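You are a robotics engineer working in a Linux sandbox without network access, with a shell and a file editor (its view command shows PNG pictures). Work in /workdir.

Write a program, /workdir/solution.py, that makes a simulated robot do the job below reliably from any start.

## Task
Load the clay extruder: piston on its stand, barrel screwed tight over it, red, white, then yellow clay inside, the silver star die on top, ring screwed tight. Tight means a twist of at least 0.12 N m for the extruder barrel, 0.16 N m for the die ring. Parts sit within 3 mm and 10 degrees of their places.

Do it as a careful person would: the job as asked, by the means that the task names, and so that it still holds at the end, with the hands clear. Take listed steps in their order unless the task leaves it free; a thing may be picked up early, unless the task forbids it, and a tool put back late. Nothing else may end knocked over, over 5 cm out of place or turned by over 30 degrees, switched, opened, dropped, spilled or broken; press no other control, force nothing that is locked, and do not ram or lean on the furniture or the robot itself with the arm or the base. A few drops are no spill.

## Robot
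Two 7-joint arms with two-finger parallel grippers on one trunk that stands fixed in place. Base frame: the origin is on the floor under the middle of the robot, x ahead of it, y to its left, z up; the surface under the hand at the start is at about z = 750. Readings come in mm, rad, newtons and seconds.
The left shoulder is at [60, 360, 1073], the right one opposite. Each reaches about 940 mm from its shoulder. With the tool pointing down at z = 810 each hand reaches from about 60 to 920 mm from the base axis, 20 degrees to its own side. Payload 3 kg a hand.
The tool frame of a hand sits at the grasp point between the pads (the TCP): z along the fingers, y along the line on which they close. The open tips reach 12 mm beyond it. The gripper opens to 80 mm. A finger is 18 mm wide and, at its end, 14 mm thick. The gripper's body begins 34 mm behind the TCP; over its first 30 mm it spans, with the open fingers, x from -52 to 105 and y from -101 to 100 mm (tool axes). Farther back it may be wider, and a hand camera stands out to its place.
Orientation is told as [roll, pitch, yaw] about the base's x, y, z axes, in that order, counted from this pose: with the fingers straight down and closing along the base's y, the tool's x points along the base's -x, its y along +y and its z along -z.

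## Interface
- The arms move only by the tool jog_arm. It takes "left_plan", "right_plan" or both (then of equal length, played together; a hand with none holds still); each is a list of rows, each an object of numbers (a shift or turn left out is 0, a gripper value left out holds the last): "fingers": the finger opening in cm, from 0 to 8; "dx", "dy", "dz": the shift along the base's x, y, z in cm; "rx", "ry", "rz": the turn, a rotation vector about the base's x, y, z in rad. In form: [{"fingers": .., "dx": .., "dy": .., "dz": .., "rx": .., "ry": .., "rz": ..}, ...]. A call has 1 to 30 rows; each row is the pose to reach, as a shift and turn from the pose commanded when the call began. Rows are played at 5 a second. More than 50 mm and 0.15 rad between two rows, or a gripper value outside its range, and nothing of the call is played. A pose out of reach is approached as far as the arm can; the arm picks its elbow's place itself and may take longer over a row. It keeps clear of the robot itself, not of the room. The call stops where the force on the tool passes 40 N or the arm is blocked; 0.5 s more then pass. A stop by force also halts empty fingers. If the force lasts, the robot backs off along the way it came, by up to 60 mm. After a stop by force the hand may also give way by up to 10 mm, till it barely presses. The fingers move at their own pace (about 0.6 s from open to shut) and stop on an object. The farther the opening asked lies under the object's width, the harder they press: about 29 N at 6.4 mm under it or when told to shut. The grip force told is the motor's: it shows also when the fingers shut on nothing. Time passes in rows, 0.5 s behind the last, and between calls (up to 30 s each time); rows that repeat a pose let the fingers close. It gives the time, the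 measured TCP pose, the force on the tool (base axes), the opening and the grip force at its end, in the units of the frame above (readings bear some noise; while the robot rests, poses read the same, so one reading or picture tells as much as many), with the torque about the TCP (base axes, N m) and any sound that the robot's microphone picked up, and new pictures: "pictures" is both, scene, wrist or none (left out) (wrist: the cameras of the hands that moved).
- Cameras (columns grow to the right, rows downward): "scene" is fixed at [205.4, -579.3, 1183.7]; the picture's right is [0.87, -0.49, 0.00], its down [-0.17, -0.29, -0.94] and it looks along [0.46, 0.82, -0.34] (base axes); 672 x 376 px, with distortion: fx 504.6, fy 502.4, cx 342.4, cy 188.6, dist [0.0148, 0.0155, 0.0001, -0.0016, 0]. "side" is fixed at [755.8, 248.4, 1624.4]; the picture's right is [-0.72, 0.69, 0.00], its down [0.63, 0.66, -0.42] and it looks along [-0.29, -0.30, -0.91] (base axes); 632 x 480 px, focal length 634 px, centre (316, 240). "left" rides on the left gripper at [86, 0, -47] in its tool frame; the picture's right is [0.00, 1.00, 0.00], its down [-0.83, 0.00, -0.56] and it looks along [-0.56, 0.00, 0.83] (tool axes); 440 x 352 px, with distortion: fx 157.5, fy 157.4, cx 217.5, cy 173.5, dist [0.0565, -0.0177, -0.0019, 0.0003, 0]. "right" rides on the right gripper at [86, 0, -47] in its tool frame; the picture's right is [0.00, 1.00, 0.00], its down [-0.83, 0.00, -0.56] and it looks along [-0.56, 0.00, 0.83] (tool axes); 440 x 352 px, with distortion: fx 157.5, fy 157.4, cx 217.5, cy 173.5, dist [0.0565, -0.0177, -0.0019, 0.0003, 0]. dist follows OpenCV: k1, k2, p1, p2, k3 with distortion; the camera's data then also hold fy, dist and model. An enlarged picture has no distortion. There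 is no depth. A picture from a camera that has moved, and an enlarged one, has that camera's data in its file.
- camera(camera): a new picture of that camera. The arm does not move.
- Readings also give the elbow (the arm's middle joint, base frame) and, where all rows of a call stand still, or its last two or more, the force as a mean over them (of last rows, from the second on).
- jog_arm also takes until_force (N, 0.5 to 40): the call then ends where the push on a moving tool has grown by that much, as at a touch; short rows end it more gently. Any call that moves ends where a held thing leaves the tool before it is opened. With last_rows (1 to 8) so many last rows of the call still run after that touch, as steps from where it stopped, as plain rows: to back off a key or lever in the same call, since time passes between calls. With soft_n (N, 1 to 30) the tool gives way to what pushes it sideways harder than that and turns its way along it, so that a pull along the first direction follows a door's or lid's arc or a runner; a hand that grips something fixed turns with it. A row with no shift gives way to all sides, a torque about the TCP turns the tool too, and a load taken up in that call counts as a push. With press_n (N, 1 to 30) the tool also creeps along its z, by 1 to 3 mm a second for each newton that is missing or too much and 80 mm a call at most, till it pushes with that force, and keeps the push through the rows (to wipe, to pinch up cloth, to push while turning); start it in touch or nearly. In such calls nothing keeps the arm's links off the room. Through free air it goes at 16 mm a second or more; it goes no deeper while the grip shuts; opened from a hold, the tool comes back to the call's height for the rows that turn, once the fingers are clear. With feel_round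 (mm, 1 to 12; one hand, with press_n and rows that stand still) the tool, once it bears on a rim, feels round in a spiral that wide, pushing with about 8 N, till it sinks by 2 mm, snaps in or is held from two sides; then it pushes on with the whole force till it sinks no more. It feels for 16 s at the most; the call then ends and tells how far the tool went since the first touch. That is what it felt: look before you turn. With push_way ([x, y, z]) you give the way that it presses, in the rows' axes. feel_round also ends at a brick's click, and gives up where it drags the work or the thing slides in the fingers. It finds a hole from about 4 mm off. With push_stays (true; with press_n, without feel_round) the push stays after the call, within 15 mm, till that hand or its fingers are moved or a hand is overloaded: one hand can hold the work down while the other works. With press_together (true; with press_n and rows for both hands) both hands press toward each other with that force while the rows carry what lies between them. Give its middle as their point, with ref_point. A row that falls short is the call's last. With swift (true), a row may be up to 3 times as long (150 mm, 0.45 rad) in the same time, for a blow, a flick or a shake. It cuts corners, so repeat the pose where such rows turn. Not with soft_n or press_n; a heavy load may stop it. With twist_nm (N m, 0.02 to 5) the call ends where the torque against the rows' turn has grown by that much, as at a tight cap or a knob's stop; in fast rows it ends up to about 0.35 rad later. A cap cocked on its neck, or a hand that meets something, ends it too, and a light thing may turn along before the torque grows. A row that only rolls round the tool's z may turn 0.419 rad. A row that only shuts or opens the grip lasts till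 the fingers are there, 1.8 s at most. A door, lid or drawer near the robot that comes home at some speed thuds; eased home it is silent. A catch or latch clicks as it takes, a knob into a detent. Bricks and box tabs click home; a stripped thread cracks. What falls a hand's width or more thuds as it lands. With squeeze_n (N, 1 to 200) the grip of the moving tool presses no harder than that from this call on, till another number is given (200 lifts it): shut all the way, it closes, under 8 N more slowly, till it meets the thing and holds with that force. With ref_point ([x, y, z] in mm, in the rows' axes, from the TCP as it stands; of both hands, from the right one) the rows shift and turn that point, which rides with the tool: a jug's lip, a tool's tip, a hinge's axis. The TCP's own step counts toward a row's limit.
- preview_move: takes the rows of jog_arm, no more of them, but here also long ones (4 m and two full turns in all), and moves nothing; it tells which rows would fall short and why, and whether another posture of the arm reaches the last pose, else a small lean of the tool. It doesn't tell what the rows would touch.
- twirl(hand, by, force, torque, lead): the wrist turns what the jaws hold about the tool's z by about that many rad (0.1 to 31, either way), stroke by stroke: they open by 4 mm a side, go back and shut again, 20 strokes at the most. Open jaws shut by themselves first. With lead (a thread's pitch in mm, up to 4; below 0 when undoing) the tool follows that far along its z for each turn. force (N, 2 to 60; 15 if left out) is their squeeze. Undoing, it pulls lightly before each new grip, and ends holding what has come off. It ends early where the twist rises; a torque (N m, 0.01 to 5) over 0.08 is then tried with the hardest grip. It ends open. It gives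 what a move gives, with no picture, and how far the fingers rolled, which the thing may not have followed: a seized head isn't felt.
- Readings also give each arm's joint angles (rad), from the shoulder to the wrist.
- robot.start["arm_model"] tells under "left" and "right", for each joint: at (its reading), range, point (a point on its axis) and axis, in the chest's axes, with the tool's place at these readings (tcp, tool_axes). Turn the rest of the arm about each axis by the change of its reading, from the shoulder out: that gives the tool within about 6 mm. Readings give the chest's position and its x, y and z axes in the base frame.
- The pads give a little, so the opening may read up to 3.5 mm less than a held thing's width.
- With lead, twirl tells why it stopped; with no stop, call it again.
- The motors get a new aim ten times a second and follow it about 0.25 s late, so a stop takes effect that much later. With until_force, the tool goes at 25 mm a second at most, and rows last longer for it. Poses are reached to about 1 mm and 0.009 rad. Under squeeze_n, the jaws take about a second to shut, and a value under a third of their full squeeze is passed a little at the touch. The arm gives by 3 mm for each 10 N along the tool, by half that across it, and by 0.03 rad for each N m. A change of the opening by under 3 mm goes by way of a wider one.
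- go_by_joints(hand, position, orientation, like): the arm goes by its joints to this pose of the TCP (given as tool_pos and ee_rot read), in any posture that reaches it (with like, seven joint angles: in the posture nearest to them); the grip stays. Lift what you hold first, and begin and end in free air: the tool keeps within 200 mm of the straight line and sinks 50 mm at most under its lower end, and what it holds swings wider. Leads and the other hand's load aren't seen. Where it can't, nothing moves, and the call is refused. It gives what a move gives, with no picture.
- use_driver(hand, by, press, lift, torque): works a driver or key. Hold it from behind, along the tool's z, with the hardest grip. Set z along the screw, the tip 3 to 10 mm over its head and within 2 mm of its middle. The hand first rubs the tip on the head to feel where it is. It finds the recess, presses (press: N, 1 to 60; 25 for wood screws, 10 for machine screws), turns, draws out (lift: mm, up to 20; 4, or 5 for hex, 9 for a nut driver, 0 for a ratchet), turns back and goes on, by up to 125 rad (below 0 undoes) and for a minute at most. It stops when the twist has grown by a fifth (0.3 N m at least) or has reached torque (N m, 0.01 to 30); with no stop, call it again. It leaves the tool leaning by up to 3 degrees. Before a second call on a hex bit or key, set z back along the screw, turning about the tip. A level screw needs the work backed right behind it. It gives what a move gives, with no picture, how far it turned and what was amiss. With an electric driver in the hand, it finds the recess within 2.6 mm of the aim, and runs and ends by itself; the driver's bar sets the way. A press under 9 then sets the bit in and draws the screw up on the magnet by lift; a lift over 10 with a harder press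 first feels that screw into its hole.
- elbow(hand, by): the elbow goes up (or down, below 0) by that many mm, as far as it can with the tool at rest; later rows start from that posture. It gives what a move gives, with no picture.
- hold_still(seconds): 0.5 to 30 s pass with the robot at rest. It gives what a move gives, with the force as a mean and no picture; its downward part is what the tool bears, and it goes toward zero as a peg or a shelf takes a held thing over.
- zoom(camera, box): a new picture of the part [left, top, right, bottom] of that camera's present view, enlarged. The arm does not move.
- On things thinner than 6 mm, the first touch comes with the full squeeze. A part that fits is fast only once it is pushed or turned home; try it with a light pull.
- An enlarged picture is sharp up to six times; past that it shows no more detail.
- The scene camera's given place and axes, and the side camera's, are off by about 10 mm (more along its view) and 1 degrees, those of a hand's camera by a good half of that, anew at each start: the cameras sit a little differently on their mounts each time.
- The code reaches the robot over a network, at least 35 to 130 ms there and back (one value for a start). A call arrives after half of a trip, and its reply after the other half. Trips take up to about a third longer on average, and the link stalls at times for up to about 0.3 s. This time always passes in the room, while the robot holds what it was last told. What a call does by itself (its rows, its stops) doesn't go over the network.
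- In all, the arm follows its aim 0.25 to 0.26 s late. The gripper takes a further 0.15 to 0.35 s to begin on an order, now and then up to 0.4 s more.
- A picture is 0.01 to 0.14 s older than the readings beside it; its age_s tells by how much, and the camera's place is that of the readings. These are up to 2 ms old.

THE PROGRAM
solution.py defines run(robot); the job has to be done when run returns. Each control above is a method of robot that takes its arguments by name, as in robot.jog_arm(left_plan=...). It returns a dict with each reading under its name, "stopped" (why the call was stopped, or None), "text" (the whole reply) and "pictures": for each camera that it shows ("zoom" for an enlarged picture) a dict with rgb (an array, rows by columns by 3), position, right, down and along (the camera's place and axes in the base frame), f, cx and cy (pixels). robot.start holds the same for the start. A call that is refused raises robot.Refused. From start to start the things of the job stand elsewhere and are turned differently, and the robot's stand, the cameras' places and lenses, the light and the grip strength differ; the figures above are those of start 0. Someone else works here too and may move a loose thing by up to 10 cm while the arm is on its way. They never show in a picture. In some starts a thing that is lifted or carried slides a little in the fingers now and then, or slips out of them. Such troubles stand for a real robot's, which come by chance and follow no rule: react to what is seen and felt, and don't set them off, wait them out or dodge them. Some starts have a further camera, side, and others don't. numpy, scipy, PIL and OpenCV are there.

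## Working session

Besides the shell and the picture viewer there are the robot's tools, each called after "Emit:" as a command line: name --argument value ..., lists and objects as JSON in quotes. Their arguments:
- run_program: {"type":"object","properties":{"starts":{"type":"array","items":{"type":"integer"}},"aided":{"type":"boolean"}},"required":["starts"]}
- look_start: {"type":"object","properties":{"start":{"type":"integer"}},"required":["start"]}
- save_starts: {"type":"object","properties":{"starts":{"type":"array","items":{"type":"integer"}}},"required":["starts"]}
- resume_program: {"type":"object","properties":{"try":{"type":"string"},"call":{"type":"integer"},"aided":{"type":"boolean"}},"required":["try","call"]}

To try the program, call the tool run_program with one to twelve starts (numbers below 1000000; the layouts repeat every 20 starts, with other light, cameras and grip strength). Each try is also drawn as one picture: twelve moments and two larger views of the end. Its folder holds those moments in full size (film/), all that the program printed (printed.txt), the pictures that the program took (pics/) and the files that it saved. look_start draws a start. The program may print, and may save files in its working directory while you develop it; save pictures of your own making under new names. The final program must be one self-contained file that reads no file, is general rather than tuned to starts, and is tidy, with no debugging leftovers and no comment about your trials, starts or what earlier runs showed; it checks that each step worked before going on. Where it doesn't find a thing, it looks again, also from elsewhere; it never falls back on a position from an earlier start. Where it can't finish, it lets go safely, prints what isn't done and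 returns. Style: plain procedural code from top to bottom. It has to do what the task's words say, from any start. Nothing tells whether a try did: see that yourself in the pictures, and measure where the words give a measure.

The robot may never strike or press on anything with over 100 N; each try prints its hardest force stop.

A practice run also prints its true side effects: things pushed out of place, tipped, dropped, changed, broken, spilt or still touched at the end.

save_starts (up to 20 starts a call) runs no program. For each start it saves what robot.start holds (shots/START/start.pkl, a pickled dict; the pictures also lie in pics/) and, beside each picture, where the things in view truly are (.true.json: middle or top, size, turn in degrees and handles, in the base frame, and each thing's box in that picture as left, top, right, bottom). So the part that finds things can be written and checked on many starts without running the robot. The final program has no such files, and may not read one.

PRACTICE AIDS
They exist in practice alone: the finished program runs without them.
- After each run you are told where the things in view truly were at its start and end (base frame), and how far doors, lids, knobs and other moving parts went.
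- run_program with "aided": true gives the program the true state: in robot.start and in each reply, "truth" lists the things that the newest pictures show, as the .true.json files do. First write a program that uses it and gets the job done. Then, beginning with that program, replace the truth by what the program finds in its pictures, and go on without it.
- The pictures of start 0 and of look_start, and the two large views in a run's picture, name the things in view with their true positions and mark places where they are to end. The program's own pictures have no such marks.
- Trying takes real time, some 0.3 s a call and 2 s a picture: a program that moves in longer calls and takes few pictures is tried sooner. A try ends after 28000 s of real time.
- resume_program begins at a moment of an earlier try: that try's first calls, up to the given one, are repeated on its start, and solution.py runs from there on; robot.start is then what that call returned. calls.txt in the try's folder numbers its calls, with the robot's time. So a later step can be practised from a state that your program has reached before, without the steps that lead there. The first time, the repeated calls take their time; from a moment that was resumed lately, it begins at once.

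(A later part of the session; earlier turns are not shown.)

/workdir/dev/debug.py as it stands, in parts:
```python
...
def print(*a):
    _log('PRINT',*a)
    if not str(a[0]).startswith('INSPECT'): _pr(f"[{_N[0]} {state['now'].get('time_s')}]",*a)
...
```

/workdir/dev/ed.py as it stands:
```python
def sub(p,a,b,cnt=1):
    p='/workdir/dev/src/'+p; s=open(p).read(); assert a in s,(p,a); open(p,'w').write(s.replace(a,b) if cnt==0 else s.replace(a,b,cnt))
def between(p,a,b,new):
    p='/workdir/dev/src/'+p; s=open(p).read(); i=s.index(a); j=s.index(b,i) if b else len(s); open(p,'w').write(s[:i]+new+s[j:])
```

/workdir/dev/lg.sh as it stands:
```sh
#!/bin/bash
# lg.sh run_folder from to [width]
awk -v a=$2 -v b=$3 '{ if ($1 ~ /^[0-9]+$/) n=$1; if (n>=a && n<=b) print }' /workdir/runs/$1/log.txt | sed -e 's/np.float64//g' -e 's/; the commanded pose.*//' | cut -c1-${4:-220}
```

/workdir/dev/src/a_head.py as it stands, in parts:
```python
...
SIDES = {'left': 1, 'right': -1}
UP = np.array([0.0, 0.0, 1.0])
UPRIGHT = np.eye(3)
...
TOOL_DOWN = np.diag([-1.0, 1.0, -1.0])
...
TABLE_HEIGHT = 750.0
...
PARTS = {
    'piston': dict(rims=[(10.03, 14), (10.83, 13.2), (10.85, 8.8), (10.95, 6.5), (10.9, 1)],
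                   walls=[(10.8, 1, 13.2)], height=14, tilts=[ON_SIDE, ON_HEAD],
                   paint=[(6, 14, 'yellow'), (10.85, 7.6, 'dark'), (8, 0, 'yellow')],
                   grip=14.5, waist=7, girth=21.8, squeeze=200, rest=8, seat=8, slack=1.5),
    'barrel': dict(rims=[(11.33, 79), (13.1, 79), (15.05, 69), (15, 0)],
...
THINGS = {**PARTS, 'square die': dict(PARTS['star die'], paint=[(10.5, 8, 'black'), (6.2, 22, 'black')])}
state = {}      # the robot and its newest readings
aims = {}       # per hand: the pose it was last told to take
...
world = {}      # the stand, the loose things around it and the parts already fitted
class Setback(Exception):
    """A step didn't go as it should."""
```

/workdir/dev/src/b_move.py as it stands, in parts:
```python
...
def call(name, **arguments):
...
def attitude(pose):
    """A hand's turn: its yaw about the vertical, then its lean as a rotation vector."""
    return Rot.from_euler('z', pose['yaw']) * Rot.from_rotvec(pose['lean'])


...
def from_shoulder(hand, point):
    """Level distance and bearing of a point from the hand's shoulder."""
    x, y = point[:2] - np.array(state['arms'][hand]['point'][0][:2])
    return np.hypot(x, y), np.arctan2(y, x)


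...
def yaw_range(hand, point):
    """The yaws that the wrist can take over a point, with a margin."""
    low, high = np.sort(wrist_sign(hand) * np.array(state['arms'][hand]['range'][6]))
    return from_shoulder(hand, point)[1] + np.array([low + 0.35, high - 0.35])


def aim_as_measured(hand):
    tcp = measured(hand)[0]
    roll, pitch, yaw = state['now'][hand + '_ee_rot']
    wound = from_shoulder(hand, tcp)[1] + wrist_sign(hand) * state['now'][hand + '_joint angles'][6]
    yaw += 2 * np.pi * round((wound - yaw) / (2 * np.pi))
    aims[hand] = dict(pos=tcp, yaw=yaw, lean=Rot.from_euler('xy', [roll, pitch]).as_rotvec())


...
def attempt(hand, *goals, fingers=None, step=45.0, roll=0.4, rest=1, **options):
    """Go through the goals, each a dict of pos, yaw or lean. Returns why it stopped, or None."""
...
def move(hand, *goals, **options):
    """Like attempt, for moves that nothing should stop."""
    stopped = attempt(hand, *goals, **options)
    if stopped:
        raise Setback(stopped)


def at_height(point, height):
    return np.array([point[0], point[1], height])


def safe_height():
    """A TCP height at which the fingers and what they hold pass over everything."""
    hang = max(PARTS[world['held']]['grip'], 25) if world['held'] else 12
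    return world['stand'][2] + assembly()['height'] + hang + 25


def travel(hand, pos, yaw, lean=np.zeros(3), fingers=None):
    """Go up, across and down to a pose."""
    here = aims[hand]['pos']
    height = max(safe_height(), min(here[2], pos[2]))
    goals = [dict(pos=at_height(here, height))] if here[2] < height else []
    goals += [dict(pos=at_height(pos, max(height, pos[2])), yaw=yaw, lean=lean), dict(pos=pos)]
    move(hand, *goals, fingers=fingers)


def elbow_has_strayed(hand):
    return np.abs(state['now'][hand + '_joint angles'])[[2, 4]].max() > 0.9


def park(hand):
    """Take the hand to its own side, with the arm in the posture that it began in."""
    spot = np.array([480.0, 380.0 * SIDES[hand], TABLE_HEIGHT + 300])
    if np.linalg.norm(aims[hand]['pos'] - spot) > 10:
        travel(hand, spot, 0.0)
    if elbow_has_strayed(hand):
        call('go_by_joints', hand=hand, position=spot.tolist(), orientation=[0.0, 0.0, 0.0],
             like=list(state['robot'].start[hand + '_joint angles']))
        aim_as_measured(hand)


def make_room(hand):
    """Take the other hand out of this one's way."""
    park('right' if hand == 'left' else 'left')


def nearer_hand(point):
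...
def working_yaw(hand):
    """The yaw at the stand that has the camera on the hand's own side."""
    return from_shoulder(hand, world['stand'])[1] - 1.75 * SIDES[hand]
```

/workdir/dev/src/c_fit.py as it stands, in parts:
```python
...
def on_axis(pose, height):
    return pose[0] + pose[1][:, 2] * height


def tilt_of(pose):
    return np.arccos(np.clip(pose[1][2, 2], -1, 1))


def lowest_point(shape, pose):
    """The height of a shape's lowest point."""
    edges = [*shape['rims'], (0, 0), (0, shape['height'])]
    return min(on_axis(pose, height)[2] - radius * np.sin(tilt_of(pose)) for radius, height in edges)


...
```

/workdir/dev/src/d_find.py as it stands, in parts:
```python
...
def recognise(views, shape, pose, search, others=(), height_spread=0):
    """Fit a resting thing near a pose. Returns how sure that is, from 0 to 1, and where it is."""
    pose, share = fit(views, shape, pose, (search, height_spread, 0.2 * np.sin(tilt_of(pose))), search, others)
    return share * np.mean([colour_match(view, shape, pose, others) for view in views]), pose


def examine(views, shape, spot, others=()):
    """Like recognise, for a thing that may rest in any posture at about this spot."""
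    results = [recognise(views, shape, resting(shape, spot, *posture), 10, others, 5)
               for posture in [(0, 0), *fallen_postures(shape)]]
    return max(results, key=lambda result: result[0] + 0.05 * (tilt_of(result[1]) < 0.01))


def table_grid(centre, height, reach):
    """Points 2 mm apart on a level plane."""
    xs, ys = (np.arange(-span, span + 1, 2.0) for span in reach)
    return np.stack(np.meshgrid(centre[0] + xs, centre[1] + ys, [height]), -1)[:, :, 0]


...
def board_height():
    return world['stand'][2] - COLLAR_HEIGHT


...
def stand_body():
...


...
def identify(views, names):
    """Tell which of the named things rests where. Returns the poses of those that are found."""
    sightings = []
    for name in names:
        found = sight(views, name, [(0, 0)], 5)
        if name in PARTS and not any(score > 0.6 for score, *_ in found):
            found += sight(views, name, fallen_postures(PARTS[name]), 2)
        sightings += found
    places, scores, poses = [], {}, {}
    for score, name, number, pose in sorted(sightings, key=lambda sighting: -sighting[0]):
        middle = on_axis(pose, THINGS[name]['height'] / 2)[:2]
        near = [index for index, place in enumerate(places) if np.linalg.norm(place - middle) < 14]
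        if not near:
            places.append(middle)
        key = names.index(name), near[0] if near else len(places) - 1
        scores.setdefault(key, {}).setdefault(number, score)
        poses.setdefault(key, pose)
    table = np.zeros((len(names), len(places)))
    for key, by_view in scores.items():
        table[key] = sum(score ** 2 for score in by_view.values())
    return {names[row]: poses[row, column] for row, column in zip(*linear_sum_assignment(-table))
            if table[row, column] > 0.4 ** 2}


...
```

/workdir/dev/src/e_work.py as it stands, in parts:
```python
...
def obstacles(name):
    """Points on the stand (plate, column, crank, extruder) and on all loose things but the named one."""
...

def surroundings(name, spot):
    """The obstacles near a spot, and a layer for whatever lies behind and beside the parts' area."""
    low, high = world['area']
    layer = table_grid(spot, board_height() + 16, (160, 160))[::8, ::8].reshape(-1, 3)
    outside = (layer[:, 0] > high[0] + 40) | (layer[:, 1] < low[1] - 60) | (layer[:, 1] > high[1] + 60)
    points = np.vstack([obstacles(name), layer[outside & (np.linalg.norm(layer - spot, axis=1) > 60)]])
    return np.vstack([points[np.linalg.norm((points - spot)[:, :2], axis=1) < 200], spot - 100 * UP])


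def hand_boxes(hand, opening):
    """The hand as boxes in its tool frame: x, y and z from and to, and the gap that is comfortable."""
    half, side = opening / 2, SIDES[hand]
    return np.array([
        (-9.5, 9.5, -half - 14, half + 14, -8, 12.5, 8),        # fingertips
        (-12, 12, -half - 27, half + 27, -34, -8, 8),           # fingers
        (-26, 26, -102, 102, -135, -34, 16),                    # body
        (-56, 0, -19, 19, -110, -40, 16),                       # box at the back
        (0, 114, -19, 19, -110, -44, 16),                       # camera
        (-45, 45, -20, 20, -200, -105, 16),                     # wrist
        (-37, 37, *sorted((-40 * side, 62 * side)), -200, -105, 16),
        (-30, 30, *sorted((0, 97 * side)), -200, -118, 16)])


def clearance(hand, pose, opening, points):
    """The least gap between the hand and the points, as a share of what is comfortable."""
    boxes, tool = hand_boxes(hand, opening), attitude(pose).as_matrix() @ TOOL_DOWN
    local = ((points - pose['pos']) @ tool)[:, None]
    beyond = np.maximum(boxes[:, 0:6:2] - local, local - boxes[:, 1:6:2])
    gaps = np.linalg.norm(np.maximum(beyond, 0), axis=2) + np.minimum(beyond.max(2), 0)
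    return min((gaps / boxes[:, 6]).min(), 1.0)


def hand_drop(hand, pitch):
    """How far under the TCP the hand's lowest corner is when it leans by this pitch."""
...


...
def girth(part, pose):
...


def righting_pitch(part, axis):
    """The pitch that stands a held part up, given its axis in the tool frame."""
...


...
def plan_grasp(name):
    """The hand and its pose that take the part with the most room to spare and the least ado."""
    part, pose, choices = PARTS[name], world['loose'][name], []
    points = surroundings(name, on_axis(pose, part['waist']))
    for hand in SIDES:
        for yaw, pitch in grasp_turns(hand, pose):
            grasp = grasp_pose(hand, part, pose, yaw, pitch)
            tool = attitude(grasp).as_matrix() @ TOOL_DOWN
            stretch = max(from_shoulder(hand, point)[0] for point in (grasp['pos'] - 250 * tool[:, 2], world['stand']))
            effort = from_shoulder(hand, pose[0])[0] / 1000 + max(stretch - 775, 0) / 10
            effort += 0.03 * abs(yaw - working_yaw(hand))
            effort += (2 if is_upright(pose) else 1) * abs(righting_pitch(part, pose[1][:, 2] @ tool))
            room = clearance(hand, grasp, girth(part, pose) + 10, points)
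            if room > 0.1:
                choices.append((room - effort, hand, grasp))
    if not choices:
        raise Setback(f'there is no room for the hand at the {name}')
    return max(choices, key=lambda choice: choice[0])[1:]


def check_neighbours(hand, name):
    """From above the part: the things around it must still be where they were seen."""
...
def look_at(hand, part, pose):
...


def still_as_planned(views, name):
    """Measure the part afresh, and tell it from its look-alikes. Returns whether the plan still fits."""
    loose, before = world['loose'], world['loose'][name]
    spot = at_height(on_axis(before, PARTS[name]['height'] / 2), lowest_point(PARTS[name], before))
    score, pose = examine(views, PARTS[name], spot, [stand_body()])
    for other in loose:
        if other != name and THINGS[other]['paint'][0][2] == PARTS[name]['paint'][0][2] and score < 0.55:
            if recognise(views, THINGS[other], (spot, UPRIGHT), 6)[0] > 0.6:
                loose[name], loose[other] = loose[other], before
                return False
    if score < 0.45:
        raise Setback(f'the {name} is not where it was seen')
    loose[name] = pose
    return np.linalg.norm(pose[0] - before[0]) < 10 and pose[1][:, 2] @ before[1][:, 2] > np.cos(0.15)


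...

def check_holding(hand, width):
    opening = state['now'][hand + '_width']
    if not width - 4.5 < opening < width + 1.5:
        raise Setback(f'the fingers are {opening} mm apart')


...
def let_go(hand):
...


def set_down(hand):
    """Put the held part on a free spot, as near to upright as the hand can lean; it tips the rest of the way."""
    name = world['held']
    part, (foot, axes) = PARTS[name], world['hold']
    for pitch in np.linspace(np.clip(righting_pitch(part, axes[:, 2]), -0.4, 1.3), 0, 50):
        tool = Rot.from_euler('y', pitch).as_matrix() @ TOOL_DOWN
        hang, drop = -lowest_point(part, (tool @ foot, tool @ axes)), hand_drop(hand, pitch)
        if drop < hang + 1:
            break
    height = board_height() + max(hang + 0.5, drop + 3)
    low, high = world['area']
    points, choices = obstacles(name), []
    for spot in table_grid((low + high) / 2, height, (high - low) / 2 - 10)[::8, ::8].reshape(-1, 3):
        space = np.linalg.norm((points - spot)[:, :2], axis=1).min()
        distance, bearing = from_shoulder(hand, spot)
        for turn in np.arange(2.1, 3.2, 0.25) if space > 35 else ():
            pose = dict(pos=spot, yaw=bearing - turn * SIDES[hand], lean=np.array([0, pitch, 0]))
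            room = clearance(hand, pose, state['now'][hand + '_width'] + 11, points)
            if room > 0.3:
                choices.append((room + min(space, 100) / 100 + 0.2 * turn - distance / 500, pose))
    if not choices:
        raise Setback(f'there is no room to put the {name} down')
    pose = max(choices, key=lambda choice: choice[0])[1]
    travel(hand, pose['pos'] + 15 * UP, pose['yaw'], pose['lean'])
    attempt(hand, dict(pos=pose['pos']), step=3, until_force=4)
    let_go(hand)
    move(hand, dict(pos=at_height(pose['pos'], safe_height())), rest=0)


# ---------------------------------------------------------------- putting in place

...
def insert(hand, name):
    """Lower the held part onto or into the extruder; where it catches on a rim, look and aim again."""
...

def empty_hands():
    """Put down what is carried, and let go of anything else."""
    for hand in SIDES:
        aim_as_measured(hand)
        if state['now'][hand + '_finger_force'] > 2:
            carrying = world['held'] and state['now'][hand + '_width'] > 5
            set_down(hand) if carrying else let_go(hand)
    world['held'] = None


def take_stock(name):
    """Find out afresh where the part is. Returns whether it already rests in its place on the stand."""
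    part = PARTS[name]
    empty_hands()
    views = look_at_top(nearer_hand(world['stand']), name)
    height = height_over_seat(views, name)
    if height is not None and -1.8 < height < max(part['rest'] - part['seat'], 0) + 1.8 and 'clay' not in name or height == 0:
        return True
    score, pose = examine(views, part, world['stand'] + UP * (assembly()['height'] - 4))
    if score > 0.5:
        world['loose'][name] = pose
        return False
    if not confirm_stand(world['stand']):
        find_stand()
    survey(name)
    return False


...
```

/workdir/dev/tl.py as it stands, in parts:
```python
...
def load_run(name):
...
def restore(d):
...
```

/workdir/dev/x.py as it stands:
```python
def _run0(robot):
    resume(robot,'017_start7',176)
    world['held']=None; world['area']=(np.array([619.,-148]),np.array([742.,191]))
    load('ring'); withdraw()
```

```bash
cd /workdir/dev; cat > /tmp/e3.py <<'E'
import sys; sys.path.insert(0,'/workdir/dev')
from ed import *
between('b_move.py','def travel(','def make_room','''def travel(hand, pos, yaw, lean=np.zeros(3), fingers=None):
    """Go up, across and down to a pose; a steep lean is given up for the way across."""
    here = aims[hand]['pos']
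    height = max(safe_height(), min(here[2], pos[2]))
    goals = [dict(pos=at_height(here, height))] if here[2] < height else []
    across = dict(pos=at_height(pos, max(height, pos[2])), yaw=yaw)
    if max(np.linalg.norm(lean), np.linalg.norm(aims[hand]['lean'])) > 0.3:
        goals += [dict(lean=np.zeros(3)), across, dict(lean=lean)]
    else:
        goals += [dict(across, lean=lean)]
    move(hand, *goals, dict(pos=pos), fingers=fingers)


def elbow_has_strayed(hand):
    return abs(state['now'][hand + '_joint angles'][2]) > 0.55


def park(hand):
    """Take the hand to its own side, with the arm in the posture that it began in."""
    spot = np.array([530.0, 390.0 * SIDES[hand], TABLE_HEIGHT + 300])
    if np.linalg.norm(aims[hand]['pos'] - spot) > 10:
        travel(hand, spot, 0.0)
    if elbow_has_strayed(hand):
        call('go_by_joints', hand=hand, position=spot.tolist(), orientation=[0.0, 0.0, 0.0],
             like=list(state['robot'].start[hand + '_joint angles']))
        aim_as_measured(hand)


''')
sub('b_move.py','def aim_as_measured','''def strain(hand, pose):
    """How awkward a pose is for the arm: stretched far out, or with the hand in line with the forearm."""
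    pointing = attitude(pose).apply(-UP)
    stretch, bearing = from_shoulder(hand, pose['pos'] - 250 * pointing)
    forearm = Rot.from_euler('yz', [-0.8, bearing]).apply(-UP)
    return max(stretch - 775, 0) / 10 + 3 * max(0.6 - np.arccos(forearm @ pointing), 0)


def aim_as_measured''')
sub('d_find.py',"key=lambda result: result[0] + 0.05 * (tilt_of(result[1]) < 0.01))","key=lambda result: result[0])")
sub('d_find.py',"sum(score ** 2 for score in by_view.values())","sum(score ** 4 for score in by_view.values())")
sub('d_find.py',"> 0.4 ** 2}","> 0.4 ** 4}")
sub('e_work.py','''        (-45, 45, -20, 20, -200, -105, 16),                     # wrist
        (-37, 37, *sorted((-40 * side, 62 * side)), -200, -105, 16),
        (-30, 30, *sorted((0, 97 * side)), -200, -118, 16)])''','''        (-45, 45, -20, 20, -200, -105, 16),                     # wrist
        (-37, 37, *sorted((-40 * side, 62 * side)), -200, -105, 16),
        (-30, 30, *sorted((0, 97 * side)), -200, -118, 16),
        (-90, 90, -90, 90, -360, -200, 16)])''')
sub('e_work.py','''            stretch = max(from_shoulder(hand, point)[0] for point in (grasp['pos'] - 250 * tool[:, 2], world['stand']))
            effort = from_shoulder(hand, pose[0])[0] / 1000 + max(stretch - 775, 0) / 10
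            effort += 0.03 * abs(yaw - working_yaw(hand))
''','''            effort = strain(hand, grasp) + strain(hand, dict(pos=world['stand'], yaw=0, lean=np.zeros(3)))
            effort += from_shoulder(hand, pose[0])[0] / 1000 + 0.03 * abs(yaw - working_yaw(hand))
''')
between('e_work.py','def still_as_planned(','def check_holding','''def still_as_planned(hand, name):
    """Measure the part from close by, and tell it from its look-alikes. Returns whether the plan still fits."""
    part, loose, before = PARTS[name], world['loose'], world['loose'][name]
    views = [look_at(hand, part, before)]
    spot = at_height(on_axis(before, part['height'] / 2), lowest_point(part, before))
    score, pose = examine(views, part, spot, [stand_body()])
    for other in loose:
        alike = other != name and THINGS[other]['paint'][0][2] == part['paint'][0][2]
        if alike and recognise(views, THINGS[other], (spot, UPRIGHT), 6)[0] > max(score, 0.6):
            loose[name], loose[other] = loose[other], before
            return False
    if score < 0.45:
        raise Setback(f'the {name} is not where it was seen')
    loose[name] = pose
    return np.linalg.norm(pose[0] - before[0]) < 12 and pose[1][:, 2] @ before[1][:, 2] > np.cos(0.15)


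def approach(name):
    """Bring a hand close over the part. Returns the hand and the yaw and pitch to take it with."""
    part = PARTS[name]
    for _ in range(4):
        hand, grasp = plan_grasp(name)
        pose = world['loose'][name]
        make_room(hand)
        if elbow_has_strayed(hand):
            park(hand)
        close = max(pose[0][2], on_axis(pose, part['height'])[2], grasp['pos'][2] - 3) + 28
        high = max(safe_height(), board_height() + 150, close + 20)
        travel(hand, at_height(grasp['pos'], high), grasp['yaw'], grasp['lean'], fingers=girth(part, pose) + 10)
        check_neighbours(hand, name)
        move(hand, dict(pos=at_height(grasp['pos'], close)))
        if still_as_planned(hand, name):
            return hand, grasp['yaw'], grasp['lean'][1]
    raise Setback(f'the views of the {name} do not agree')


''')
between('e_work.py','def set_down(','# ---------------------------------------------------------------- putting in place','''def set_down(hand, pitch=0.0):
    """Put the held part on a free spot, leaning the hand by as much of the pitch as the board allows."""
    name, (foot, axes) = world['held'], world['hold']
    for pitch in np.linspace(np.clip(pitch, -0.4, 1.3), 0, 50):
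        tool = Rot.from_euler('y', pitch).as_matrix() @ TOOL_DOWN
        hang, drop = -lowest_point(PARTS[name], (tool @ foot, tool @ axes)), hand_drop(hand, pitch)
        if drop < hang + 1:
            break
    low, high = world['area']
    spots = table_grid((low + high) / 2, board_height() + max(hang + 0.5, drop + 3), (high - low) / 2 - 10)
    choices = []
    for spot in spots[::8, ::8].reshape(-1, 3):
        points = surroundings(name, spot)
        space = np.linalg.norm((points[:-1] - spot)[:, :2], axis=1).min(initial=100)
        for yaw in np.arange(*yaw_range(hand, spot), 0.3) if space > 35 else ():
            pose = dict(pos=spot, yaw=yaw, lean=np.array([0, pitch, 0]))
            room = clearance(hand, pose, state['now'][hand + '_width'] + 11, points)
            if room > 0.3:
                choices.append((room + space / 100 - strain(hand, pose) - from_shoulder(hand, spot)[0] / 1000, pose))
    if not choices:
        raise Setback(f'there is no room to put the {name} down')
    pose = max(choices, key=lambda choice: choice[0])[1]
    travel(hand, pose['pos'] + 15 * UP, pose['yaw'], pose['lean'])
    attempt(hand, dict(pos=pose['pos']), step=3, until_force=4)
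    let_go(hand)
    move(hand, dict(pos=at_height(pose['pos'], safe_height())), rest=0)


''')
between('e_work.py','def surroundings(','def hand_boxes','''def surroundings(name, spot):
    """The obstacles near a spot, with a layer for whatever lies behind and beside the parts' area."""
    low, high = world['area']
    layer = table_grid(spot, board_height() + 16, (160, 160))[::8, ::8].reshape(-1, 3)
    outside = (layer[:, 0] > high[0] + 40) | (layer[:, 1] < low[1] - 60) | (layer[:, 1] > high[1] + 60)
    points = np.vstack([obstacles(name), layer[outside & (np.linalg.norm(layer - spot, axis=1) > 60)]])
    reach = np.where(points[:, 2] > board_height() + 60, 400, 170)
    return points[np.linalg.norm((points - spot)[:, :2], axis=1) < reach]


''')
sub('e_work.py',"(points[:-1] - spot)","(points - spot)")
sub('e_work.py',"return min((gaps / boxes[:, 6]).min(), 1.0)","return (gaps / boxes[:, 6]).min(initial=1.0)")
sub('e_work.py',"                    set_down(hand)\n","                    set_down(hand, righting_pitch(PARTS[name], world['hold'][1][:, 2]))\n")
between('e_work.py','def empty_hands','def take_stock','''def empty_hands():
    """Put down what is carried, and let go of anything else."""
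    for hand in SIDES:
        aim_as_measured(hand)
        gripping = state['now'][hand + '_finger_force'] > 2
        if gripping and world['held'] and state['now'][hand + '_width'] > 5:
            if elbow_has_strayed(hand):
                park(hand)
            set_down(hand)
        elif gripping:
            let_go(hand)
    world['held'] = None


''')
E
python3 /tmp/e3.py; python3 - <<'E'
from tl import *
D=load_run('019_start7'); d=D['views'][-1]; restore(d); state.update(next(iter(D['snap'].values()))['state']); state['now']={'left_width':35}
t=time.time(); print(plan_grasp('ring'),time.time()-t)
E
./build.sh "resume.py x.py"
```

```text
('right', {'yaw': np.float64(-0.15032529267578687), 'lean': array([ 0.  , -0.42,  0.  ]), 'pos': array([678.42, 144.08, 776.3 ])}) 0.9113376140594482
1207 ../solution.py
```

Emit:
resume_program --try "017_start7" --call 176 --aided true

```text
start 7: the program ran to its end; ended at 572 s after 155 calls; force stops 0; side effects: none; picture: runs/020_start7/film.png
truly, at the start (base frame, mm): piston middle [678.0, 191.0, 766.0], turned -101.0 degrees; clay slug middle [625.0, -22.0, 767.0], turned 25.0 degrees; clay slug middle [742.0, -72.0, 767.0], turned -111.0 degrees; clay slug middle [696.0, -142.0, 767.0], turned 35.0 degrees; star die middle [628.0, 66.0, 770.0], turned 162.0 degrees; extruder barrel middle [660.0, -82.0, 798.0], turned 36.0 degrees; die ring middle [619.0, 188.0, 766.0], turned 25.0 degrees; notebook middle [615.0, 385.0, 756.0], turned 7.0 degrees; square die middle [635.0, -148.0, 770.0], turned -90.0 degrees; clay work board middle [670.0, 20.0, 754.0], turned -90.0 degrees; extruder stand middle [705.0, 20.0, 809.0], turned -90.0 degrees; scale power key middle [781.0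, -324.0, 772.0], slid to -0.0 (shut 0.0, open 2.0)
truly, at the end (base frame, mm): clay slug middle [700.0, 20.0, 906.0], turned 34.0 degrees; star die middle [700.0, 20.0, 928.0], turned 69.0 degrees; extruder barrel middle [701.0, 20.0, 884.0], turned 47.0 degrees; die ring middle [701.0, 20.0, 922.0], turned 53.0 degrees; notebook middle [615.0, 385.0, 756.0], turned 7.0 degrees; scale tare key middle [778.0, -418.0, 772.0], slid to -0.0 (shut 0.0, open 2.0); scale power key middle [781.0, -324.0, 772.0], slid to -0.0 (shut 0.0, open 2.0); square die middle [636.0, -148.0, 770.0], turned -90.0 degrees; unbaked clay toadstool middle [850.0, 400.0, 782.0], turned -70.0 degrees; digital scale middle [848.0, -373.0, 762.0], turned -92.0 degrees; baking tile middle [850.0, 400.0, 753.0], turned -87.0 degrees; catalyst bottle cap middle [900.0, -545.0, 854.0], turned -105.0 degrees
truly, parts that move: scale power key slides from 0 (shut) to 2 (open) mm: -0 at the start, -0 to -0 on the way, -0 at the end; top pedestal drawer slides from 0 (shut) to 455 (open) mm: 0 at the start, 0 to 0 on the way, 0 at the end; dial turns from 0 (shut) to 355 (open) degrees: 0 at the start, 0 to 0 on the way, 0 at the end; middle pedestal drawer slides from 0 (shut) to 455 (open) mm: 0 at the start, 0 to 0 on the way, 0 at the end; scale tare key slides from 0 (shut) to 2 (open) mm: -0 at the start, -0 to -0 on the way, -0 at the end
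[181 267.0] Setback with the ring: the ring is not where it was seen
[208 318.2] Setback with the ring: stopped in row 8 (right hand): the held thing left the tool; the commanded pose is now the measured one
```

```bash
cd /workdir; dev/lg.sh 020_start7 195 340 270 | grep -v "survey_views\|<park\|take_stock\|SEAT ring None\|check_hold\|check_neigh" | sed -E 's/ F \[[^]]*\] M \[[^,]*,[^,]*,/ Mz/' | cut -c1-200
```

```text
196 293.2 travel<approach<pick L 18 4.54  pos [685.8, 143.4, 976.8] rot [0.005, -0.005, -2.234] Mz -0.01] w 45.0 0.1 j [0.4, 0.4, -0.1, 1.7, 0.0, 1.0, -1.9] 
198 295.3 approach<pick<_run0 L 7   pos [687.0, 143.1, 801.0] rot [0.005, -0.007, -2.232] Mz 0.0] w 45.0 0.1 j [0.4, 0.7, -0.1, 1.7, 0.1, 0.7, -2.0] 
     examine [199] at [686.59 143.82 773.39] axis [-0. -0. -1.] q 0.78
201 307.7 travel<approach<pick R 19 4.55  pos [678.1, 145.6, 975.2] rot [0.0, -0.415, -0.147] Mz 0.01] w 46.2 0.0 j [0.7, 0.8, 0.0, 1.3, -0.4, 0.9, 1.1] 
203 309.8 approach<pick<_run0 R 7   pos [680.2, 145.5, 800.8] rot [0.0, -0.419, -0.148] Mz 0.02] w 46.2 0.1 j [0.8, 1.1, -0.1, 1.2, -0.5, 0.7, 1.2] 
     examine [204] at [685.31 143.06 772.83] axis [ 0. -0. -1.] q 0.67
205 312.8 pick<_run0 R 7  {'until_force': 6} pos [677.9, 144.2, 776.7] rot [0.0, -0.419, -0.148] Mz 0.0] w 46.2 0.2 j [0.8, 1.1, -0.1, 1.2, -0.5, 0.6, 1.2] 
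206 314.7 pick<_run0 R 2 0.0 {'squeeze_n': 200} pos [677.9, 144.2, 776.7] rot [0.0, -0.419, -0.148] Mz -0.01] w 34.9 23.5 j [0.8, 1.1, -0.1, 1.2, -0.5, 0.6, 1.2] 
     fit [207] pick<_run0 at [686.45 142.87 772.57] d [ 1.14 -0.18  0.  ] tilt [ 0. -0.] q 0.68
208 318.2 travel<set_down<_run0 R 30   pos [676.7, 144.9, 989.7] rot [0.003, -0.316, -0.15] Mz 0.01] w 0.1 15.0 j [0.7, 0.8, 0.0, 1.2, -0.3, 1.0, 1.0] stopped in row 8 (right hand): the held thing lef
PRINT Setback with the ring: stopped in row 8 (right hand): the held thing left the tool
     examine [212, 214] at [707.43  23.55 931.45] axis [-0. -0.  1.] q 0.0
221 go_by_joints {'hand': 'left', 'position': [530.0, 390.0, 1050.0], 'orientation': [0.0, 0.0, 0.0], 'like': [0.182, 0.246, 0.147, 1.993, -0.038, 0.902, -1.848]} time_s: 343.5 | left_tool_pos: [530.0
     identify {'ring': ([684.6, 141.7, 758.6], 1.0), 'square die': ([635.2, -148.3, 758.6], 1.0)}
226 go_by_joints {'hand': 'left', 'position': [530.0, 390.0, 1050.0], 'orientation': [0.0, 0.0, 0.0], 'like': [0.182, 0.246, 0.147, 1.993, -0.038, 0.902, -1.848]} time_s: 350.9 | left_tool_pos: [530.1
227 355.1 travel<approach<pick L 18 4.54  pos [684.7, 142.4, 975.2] rot [0.002, 0.003, -2.231] Mz 0.03] w 44.8 0.0 j [-0.5, 0.8, 1.1, 1.7, -0.7, 1.2, -1.5] 
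229 357.2 approach<pick<_run0 L 7   pos [683.7, 141.1, 800.0] rot [0.002, 0.003, -2.231] Mz 0.01] w 44.8 0.0 j [-0.4, 1.0, 0.9, 1.7, -0.9, 0.9, -1.4] 
     examine [230] at [683.87 142.78 773.34] axis [-0. -0. -1.] q 0.79
232 go_by_joints {'hand': 'left', 'position': [530.0, 390.0, 1050.0], 'orientation': [0.0, 0.0, 0.0], 'like': [0.182, 0.246, 0.147, 1.993, -0.038, 0.902, -1.848]} time_s: 364.9 | left_tool_pos: [530.1
233 370.2 travel<approach<pick R 19 4.55  pos [676.7, 144.1, 975.4] rot [0.0, -0.419, -0.147] Mz -0.01] w 46.1 0.0 j [0.7, 0.8, -0.0, 1.3, -0.4, 0.9, 1.1] 
235 372.3 approach<pick<_run0 R 7   pos [676.4, 144.6, 800.9] rot [0.0, -0.419, -0.147] Mz -0.02] w 46.1 0.0 j [0.8, 1.0, -0.1, 1.2, -0.5, 0.6, 1.2] 
     examine [236] at [682.12 142.38 772.8 ] axis [ 0. -0. -1.] q 0.65
237 375.1 pick<_run0 R 7  {'until_force': 6} pos [674.5, 143.4, 775.5] rot [0.0, -0.419, -0.147] Mz 0.0] w 46.1 0.0 j [0.8, 1.1, -0.1, 1.2, -0.5, 0.6, 1.2] 
238 377.0 pick<_run0 R 2 0.0 {'squeeze_n': 200} pos [674.5, 143.4, 775.5] rot [0.0, -0.419, -0.147] Mz 0.0] w 34.1 23.2 j [0.8, 1.1, -0.1, 1.2, -0.5, 0.6, 1.2] 
     fit [239] pick<_run0 at [683.24 142.09 772.57] d [ 1.12 -0.29  0.  ] tilt [ 0. -0.] q 0.75
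240 385.1 travel<set_down<_run0 R 30   pos [632.2, 148.5, 989.1] rot [0.002, -0.003, 2.923] Mz 0.0] w 34.1 22.9 j [0.4, 0.9, 0.6, 1.0, -0.4, 1.3, -2.0] 
241 389.2 travel<set_down<_run0 R 18   pos [628.4, 149.6, 803.6] rot [0.011, 1.037, -3.068] Mz 0.01] w 34.1 22.9 j [0.7, 0.9, 0.1, 1.5, -1.9, 0.7, -0.8] 
242 391.0 set_down<_run0 R 6  {'until_force': 4} pos [628.6, 150.2, 789.3] rot [0.009, 1.037, -3.068] Mz 0.02] w 34.1 23.0 j [0.7, 0.9, 0.1, 1.5, -1.9, 0.7, -0.8] 
243 392.2 let_go<set_down<_run0 R 2 4.51  pos [628.6, 150.2, 789.2] rot [0.009, 1.037, -3.068] Mz 0.01] w 45.5 0.0 j [0.7, 0.9, 0.1, 1.5, -1.9, 0.7, -0.8] 
244 394.2 set_down<_run0 R 7   pos [628.3, 150.1, 975.4] rot [0.011, 1.037, -3.068] Mz 0.02] w 45.5 0.0 j [0.7, 0.6, 0.1, 1.7, -1.6, 0.7, -1.1] 
     examine [248, 250] at [709.12  18.22 926.94] axis [0. 0. 1.] q 0.0
257 go_by_joints {'hand': 'left', 'position': [530.0, 390.0, 1050.0], 'orientation': [0.0, 0.0, 0.0], 'like': [0.182, 0.246, 0.147, 1.993, -0.038, 0.902, -1.848]} time_s: 419.3 | left_tool_pos: [530.0
     identify {'ring': ([628.0, 148.1, 776.3], -0.0), 'square die': ([635.6, -148.1, 758.6], 1.0)}
262 go_by_joints {'hand': 'left', 'position': [530.0, 390.0, 1050.0], 'orientation': [0.0, 0.0, 0.0], 'like': [0.182, 0.246, 0.147, 1.993, -0.038, 0.902, -1.848]} time_s: 427.5 | left_tool_pos: [529.9
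263 431.1 travel<approach<pick L 15 4.55  pos [632.4, 147.8, 976.2] rot [-0.002, 0.6, 0.063] Mz -0.03] w 46.0 0.1 j [-2.3, -0.9, 2.3, 1.3, 0.7, 1.9, 0.0] 
265 433.1 approach<pick<_run0 L 7   pos [632.1, 148.1, 803.5] rot [-0.003, 0.6, 0.063] Mz 0.04] w 46.0 0.0 j [-2.3, -1.1, 2.4, 1.3, 0.8, 1.6, -0.0] 
     examine [266] at [627.21 148.61 777.  ] axis [ 1.    0.06 -0.01] q 0.7
267 435.9 pick<_run0 L 7  {'until_force': 6} pos [631.9, 148.9, 777.6] rot [-0.003, 0.6, 0.063] Mz 0.0] w 46.0 0.2 j [-2.3, -1.1, 2.4, 1.3, 0.8, 1.6, -0.0] 
268 437.8 pick<_run0 L 2 0.0 {'squeeze_n': 200} pos [631.9, 148.8, 777.8] rot [-0.003, 0.599, 0.063] Mz 0.02] w 34.7 22.9 j [-2.3, -1.1, 2.4, 1.3, 0.8, 1.6, -0.0] 
     fit [269] pick<_run0 at [627.41 148.66 776.42] d [0.2  0.05 0.09] tilt [57.17  3.65] q 0.65
270 446.7 travel<set_down<_run0 L 30   pos [629.9, 162.6, 988.8] rot [-0.003, 0.0, -2.641] Mz 0.03] w 34.7 22.4 j [-2.1, -0.3, 2.4, 2.0, 0.3, 1.0, -2.5] 
271 450.5 travel<set_down<_run0 L 16   pos [628.6, 165.8, 791.0] rot [-0.005, -0.393, 2.964] Mz 0.02] w 34.6 22.2 j [-2.3, -0.9, 2.5, 1.6, 0.5, 1.2, -3.3] 
272 452.3 set_down<_run0 L 6  {'until_force': 4} pos [628.8, 166.4, 775.9] rot [-0.005, -0.395, 2.963] Mz -0.01] w 34.6 22.1 j [-2.3, -0.9, 2.5, 1.6, 0.6, 1.2, -3.3] 
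273 453.6 let_go<set_down<_run0 L 2 4.5600000000000005  pos [628.8, 166.4, 776.0] rot [-0.005, -0.395, 2.963] Mz 0.0] w 45.6 0.0 j [-2.3, -0.9, 2.5, 1.6, 0.6, 1.2, -3.3] 
274 455.6 set_down<_run0 L 7   pos [629.6, 166.1, 976.4] rot [-0.005, -0.395, 2.963] Mz -0.03] w 45.6 0.2 j [-2.2, -0.6, 2.4, 1.6, 0.4, 1.5, -3.2] 
     examine [276, 278] at [698.94  15.27 942.87] axis [0.89 0.43 0.14] q 0.0
285 go_by_joints {'hand': 'left', 'position': [530.0, 390.0, 1050.0], 'orientation': [0.0, 0.0, 0.0], 'like': [0.182, 0.246, 0.147, 1.993, -0.038, 0.902, -1.848]} time_s: 471.4 | left_tool_pos: [530.0
     identify {'ring': ([636.2, 163.2, 758.6], 1.0), 'square die': ([635.6, -148.0, 758.6], 1.0)}
290 go_by_joints {'hand': 'left', 'position': [530.0, 390.0, 1050.0], 'orientation': [0.0, 0.0, 0.0], 'like': [0.182, 0.246, 0.147, 1.993, -0.038, 0.902, -1.848]} time_s: 478.6 | left_tool_pos: [529.8
291 482.7 travel<approach<pick L 18 4.54  pos [636.6, 162.7, 975.4] rot [-0.002, 0.0, -2.223] Mz 0.01] w 45.9 0.0 j [-0.7, 0.6, 1.1, 1.9, -0.6, 1.1, -1.5] 
293 484.8 approach<pick<_run0 L 7   pos [636.7, 162.5, 800.3] rot [-0.002, 0.0, -2.223] Mz 0.03] w 45.9 0.2 j [-0.5, 0.9, 0.8, 1.9, -0.9, 0.8, -1.3] 
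     examine [294] at [635.07 163.7  758.61] axis [-0. -0.  1.] q 0.85
295 487.7 pick<_run0 L 7  {'until_force': 6} pos [635.7, 164.3, 774.3] rot [-0.002, 0.0, -2.223] Mz 0.03] w 45.9 0.0 j [-0.4, 0.9, 0.8, 1.9, -0.9, 0.8, -1.3] 
296 489.1 pick<_run0 L 2 0.0 {'squeeze_n': 200} pos [635.7, 164.3, 774.4] rot [-0.002, 0.0, -2.223] Mz 0.03] w 34.6 22.8 j [-0.4, 0.9, 0.8, 1.9, -0.9, 0.8, -1.3] 
     fit [297] pick<_run0 at [635.02 163.31 758.57] d [-0.04 -0.39  0.  ] tilt [0. 0.] q 0.8
298 492.3 travel<insert<_run0 L 13   pos [702.5, 21.3, 975.1] rot [0.004, 0.002, -2.232] Mz 0.0] w 34.2 22.9 j [-0.1, 0.9, 0.9, 1.3, -0.7, 1.3, -1.4] 
     fit [300] locate_stand<insert<_run0 at [701.05  20.99 843.57] d [0.19 0.17 0.  ] tilt [-0. -0.] q 0.75
301 493.8 centre_over_stand<insert<_run0 L 3   pos [700.3, 21.9, 959.3] rot [0.004, 0.004, -2.232] Mz -0.02] w 34.2 23.0 j [-0.2, 0.9, 1.0, 1.4, -0.7, 1.2, -1.4] 
302 494.8 centre_over_stand<insert<_run0 L 2   pos [702.1, 22.1, 960.1] rot [0.005, 0.002, -2.232] Mz 0.0] w 34.2 22.6 j [-0.2, 0.9, 1.0, 1.4, -0.7, 1.2, -1.4] 
303 499.7 insert<_run0 L 23  {'until_force': 4} pos [702.6, 22.0, 940.8] rot [0.004, 0.002, -2.232] Mz -0.01] w 34.2 22.8 j [-0.2, 0.9, 0.9, 1.4, -0.8, 1.2, -1.4] stopped in row 22 (left hand): the fo
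304 501.9 insert<_run0 L 8  {'press_n': 5} pos [701.2, 21.4, 937.3] rot [0.004, 0.002, -2.232] Mz -0.01] w 34.2 23.1 j [-0.1, 0.9, 0.9, 1.4, -0.8, 1.2, -1.4] 
306 503.8 let_go<_run0 L 2 4.5200000000000005  pos [701.0, 21.4, 937.3] rot [0.004, 0.004, -2.232] Mz 0.0] w 45.3 0.1 j [-0.2, 0.9, 0.9, 1.4, -0.8, 1.2, -1.4] 
307 507.0 screw<_run0 L 13   pos [701.9, 20.1, 926.4] rot [-0.002, 0.001, 1.236] Mz -0.02] w 45.3 0.0 j [0.2, 0.7, 0.4, 1.4, -0.3, 1.0, 1.9] 
308 508.7 screw<_run0 L 1 0.0 {'squeeze_n': 200} pos [701.4, 20.3, 926.2] rot [-0.004, 0.001, 1.236] Mz 0.02] w 35.5 23.0 j [0.2, 0.7, 0.4, 1.4, -0.3, 1.0, 1.9] 
309 512.9 turn_until<screw<_run0 L 17  {'press_n': 10, 'twist_nm': 0.08} pos [701.1, 20.5, 923.5] rot [-0.002, 0.005, 2.496] Mz -0.07] w 35.4 23.0 j [-0.2, 1.0, 1.0, 1.4, -0.9, 1.2, -2.9] 
310 514.6 let_go<screw<_run0 L 2 4.64  pos [701.0, 20.5, 923.5] rot [-0.002, 0.003, 2.497] Mz 0.01] w 46.2 0.1 j [-0.2, 1.0, 1.0, 1.4, -0.9, 1.2, -2.9] 
311 518.6 screw<_run0 L 17   pos [701.4, 19.6, 925.3] rot [-0.004, -0.002, 1.236] Mz -0.02] w 46.2 0.1 j [0.3, 0.7, 0.2, 1.4, -0.2, 1.0, 1.8] 
312 520.1 screw<_run0 L 1 0.0 {'squeeze_n': 200} pos [701.3, 19.7, 925.3] rot [-0.004, -0.002, 1.236] Mz -0.04] w 35.1 23.1 j [0.3, 0.7, 0.2, 1.4, -0.2, 1.0, 1.8] 
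313 524.3 turn_until<screw<_run0 L 17  {'press_n': 10, 'twist_nm': 0.08} pos [702.1, 19.8, 921.8] rot [-0.003, 0.0, 2.495] Mz -0.05] w 34.3 23.1 j [-0.1, 1.0, 0.9, 1.4, -0.8, 1.2, -2.9] 
314 526.1 let_go<screw<_run0 L 2 4.529999999999999  pos [702.1, 19.8, 921.8] rot [-0.003, 0.0, 2.494] Mz 0.01] w 45.5 0.0 j [-0.1, 1.0, 0.9, 1.4, -0.8, 1.2, -2.9] 
315 530.0 screw<_run0 L 17   pos [699.9, 20.4, 925.0] rot [0.0, -0.003, 1.241] Mz 0.0] w 45.5 0.0 j [0.4, 0.7, 0.1, 1.4, -0.1, 1.0, 1.8] 
316 531.8 screw<_run0 L 1 0.0 {'squeeze_n': 200} pos [700.5, 20.2, 925.2] rot [-0.002, -0.003, 1.241] Mz 0.0] w 35.6 22.7 j [0.4, 0.7, 0.1, 1.4, -0.1, 1.0, 1.8] 
317 536.1 turn_until<screw<_run0 L 17  {'press_n': 10, 'twist_nm': 0.08} pos [701.1, 19.9, 921.8] rot [-0.002, 0.0, 2.501] Mz 0.05] w 35.2 22.4 j [-0.1, 0.9, 0.9, 1.4, -0.7, 1.2, -2.9] 
318 537.9 let_go<screw<_run0 L 2 4.62  pos [701.1, 20.0, 921.8] rot [-0.002, 0.0, 2.501] Mz 0.04] w 46.1 0.1 j [-0.1, 0.9, 0.9, 1.4, -0.7, 1.2, -2.9] 
319 541.9 screw<_run0 L 17   pos [699.9, 20.6, 924.2] rot [0.007, -0.009, 1.239] Mz 0.02] w 46.1 0.1 j [0.5, 0.7, 0.0, 1.4, -0.0, 1.0, 1.7] 
320 543.6 screw<_run0 L 1 0.0 {'squeeze_n': 200} pos [700.9, 20.5, 924.3] rot [0.005, -0.007, 1.237] Mz -0.02] w 35.1 23.2 j [0.5, 0.7, 0.0, 1.4, -0.0, 1.0, 1.7] 
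321 547.3 turn_until<screw<_run0 L 17  {'press_n': 10, 'twist_nm': 0.08} pos [700.5, 19.6, 922.8] rot [0.005, 0.0, -2.779] Mz 0.03] w 34.5 23.2 j [0.0, 0.8, 0.7, 1.4, -0.5, 1.1, -2.0] stopped in row 1
322 548.5 let_go<screw<_run0 L 2 4.55  pos [700.5, 19.7, 922.7] rot [0.005, 0.0, -2.78] Mz 0.01] w 45.8 0.0 j [0.0, 0.8, 0.7, 1.4, -0.5, 1.1, -2.0] 
323 552.0 screw<_run0 L 15   pos [700.8, 20.9, 925.4] rot [0.0, 0.003, 1.238] Mz -0.01] w 45.8 0.1 j [0.5, 0.7, -0.0, 1.4, 0.0, 1.0, 1.7] 
324 553.7 screw<_run0 L 1 0.0 {'squeeze_n': 200} pos [701.0, 20.8, 925.4] rot [0.005, 0.004, 1.237] Mz 0.01] w 35.4 22.9 j [0.5, 0.7, -0.0, 1.4, 0.0, 1.0, 1.7] 
325 558.7 turn_until<screw<_run0 L 29  {'press_n': 10, 'twist_nm': 0.30000000000000004} pos [700.3, 19.1, 925.8] rot [-0.002, -0.002, 0.67] Mz -0.08] w 34.4 21.5 j [0.4, 0.7, 0.1, 1.4, -0.1, 1.0, 1.2]
326 560.0 let_go<screw<_run0 L 2 4.54  pos [700.3, 19.1, 925.7] rot [-0.002, -0.002, 0.67] Mz 0.01] w 45.7 0.2 j [0.4, 0.7, 0.1, 1.4, -0.1, 1.0, 1.2] 
327 565.7 travel<look_at_top<confirm_seated L 25 6.0  pos [700.7, 20.2, 980.5] rot [-0.004, -0.002, -2.236] Mz -0.02] w 60.4 0.0 j [0.1, 0.7, 0.5, 1.4, -0.4, 1.2, -1.6] 
329 567.2 travel<look_at_top<confirm_seated L 4 6.0  pos [648.3, -47.9, 979.7] rot [-0.004, -0.002, -2.234] Mz 0.02] w 60.4 0.1 j [0.2, 0.7, 0.6, 1.4, -0.4, 1.2, -1.4] 
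     fit [328, 330] height_over_seat<height_over_seat<confirm_seated at [700.95  19.95 914.84] d [ 0.29 -0.48  0.26] tilt [0.36 0.05] q 0.81
     SEAT ring 0.26092522663361706
     fit [328, 330] confirm_seated<_run0 at [700.96  19.95 843.57] d [ 0.31 -0.48  0.  ] tilt [-0. -0.] q 0.77
wall 421
```

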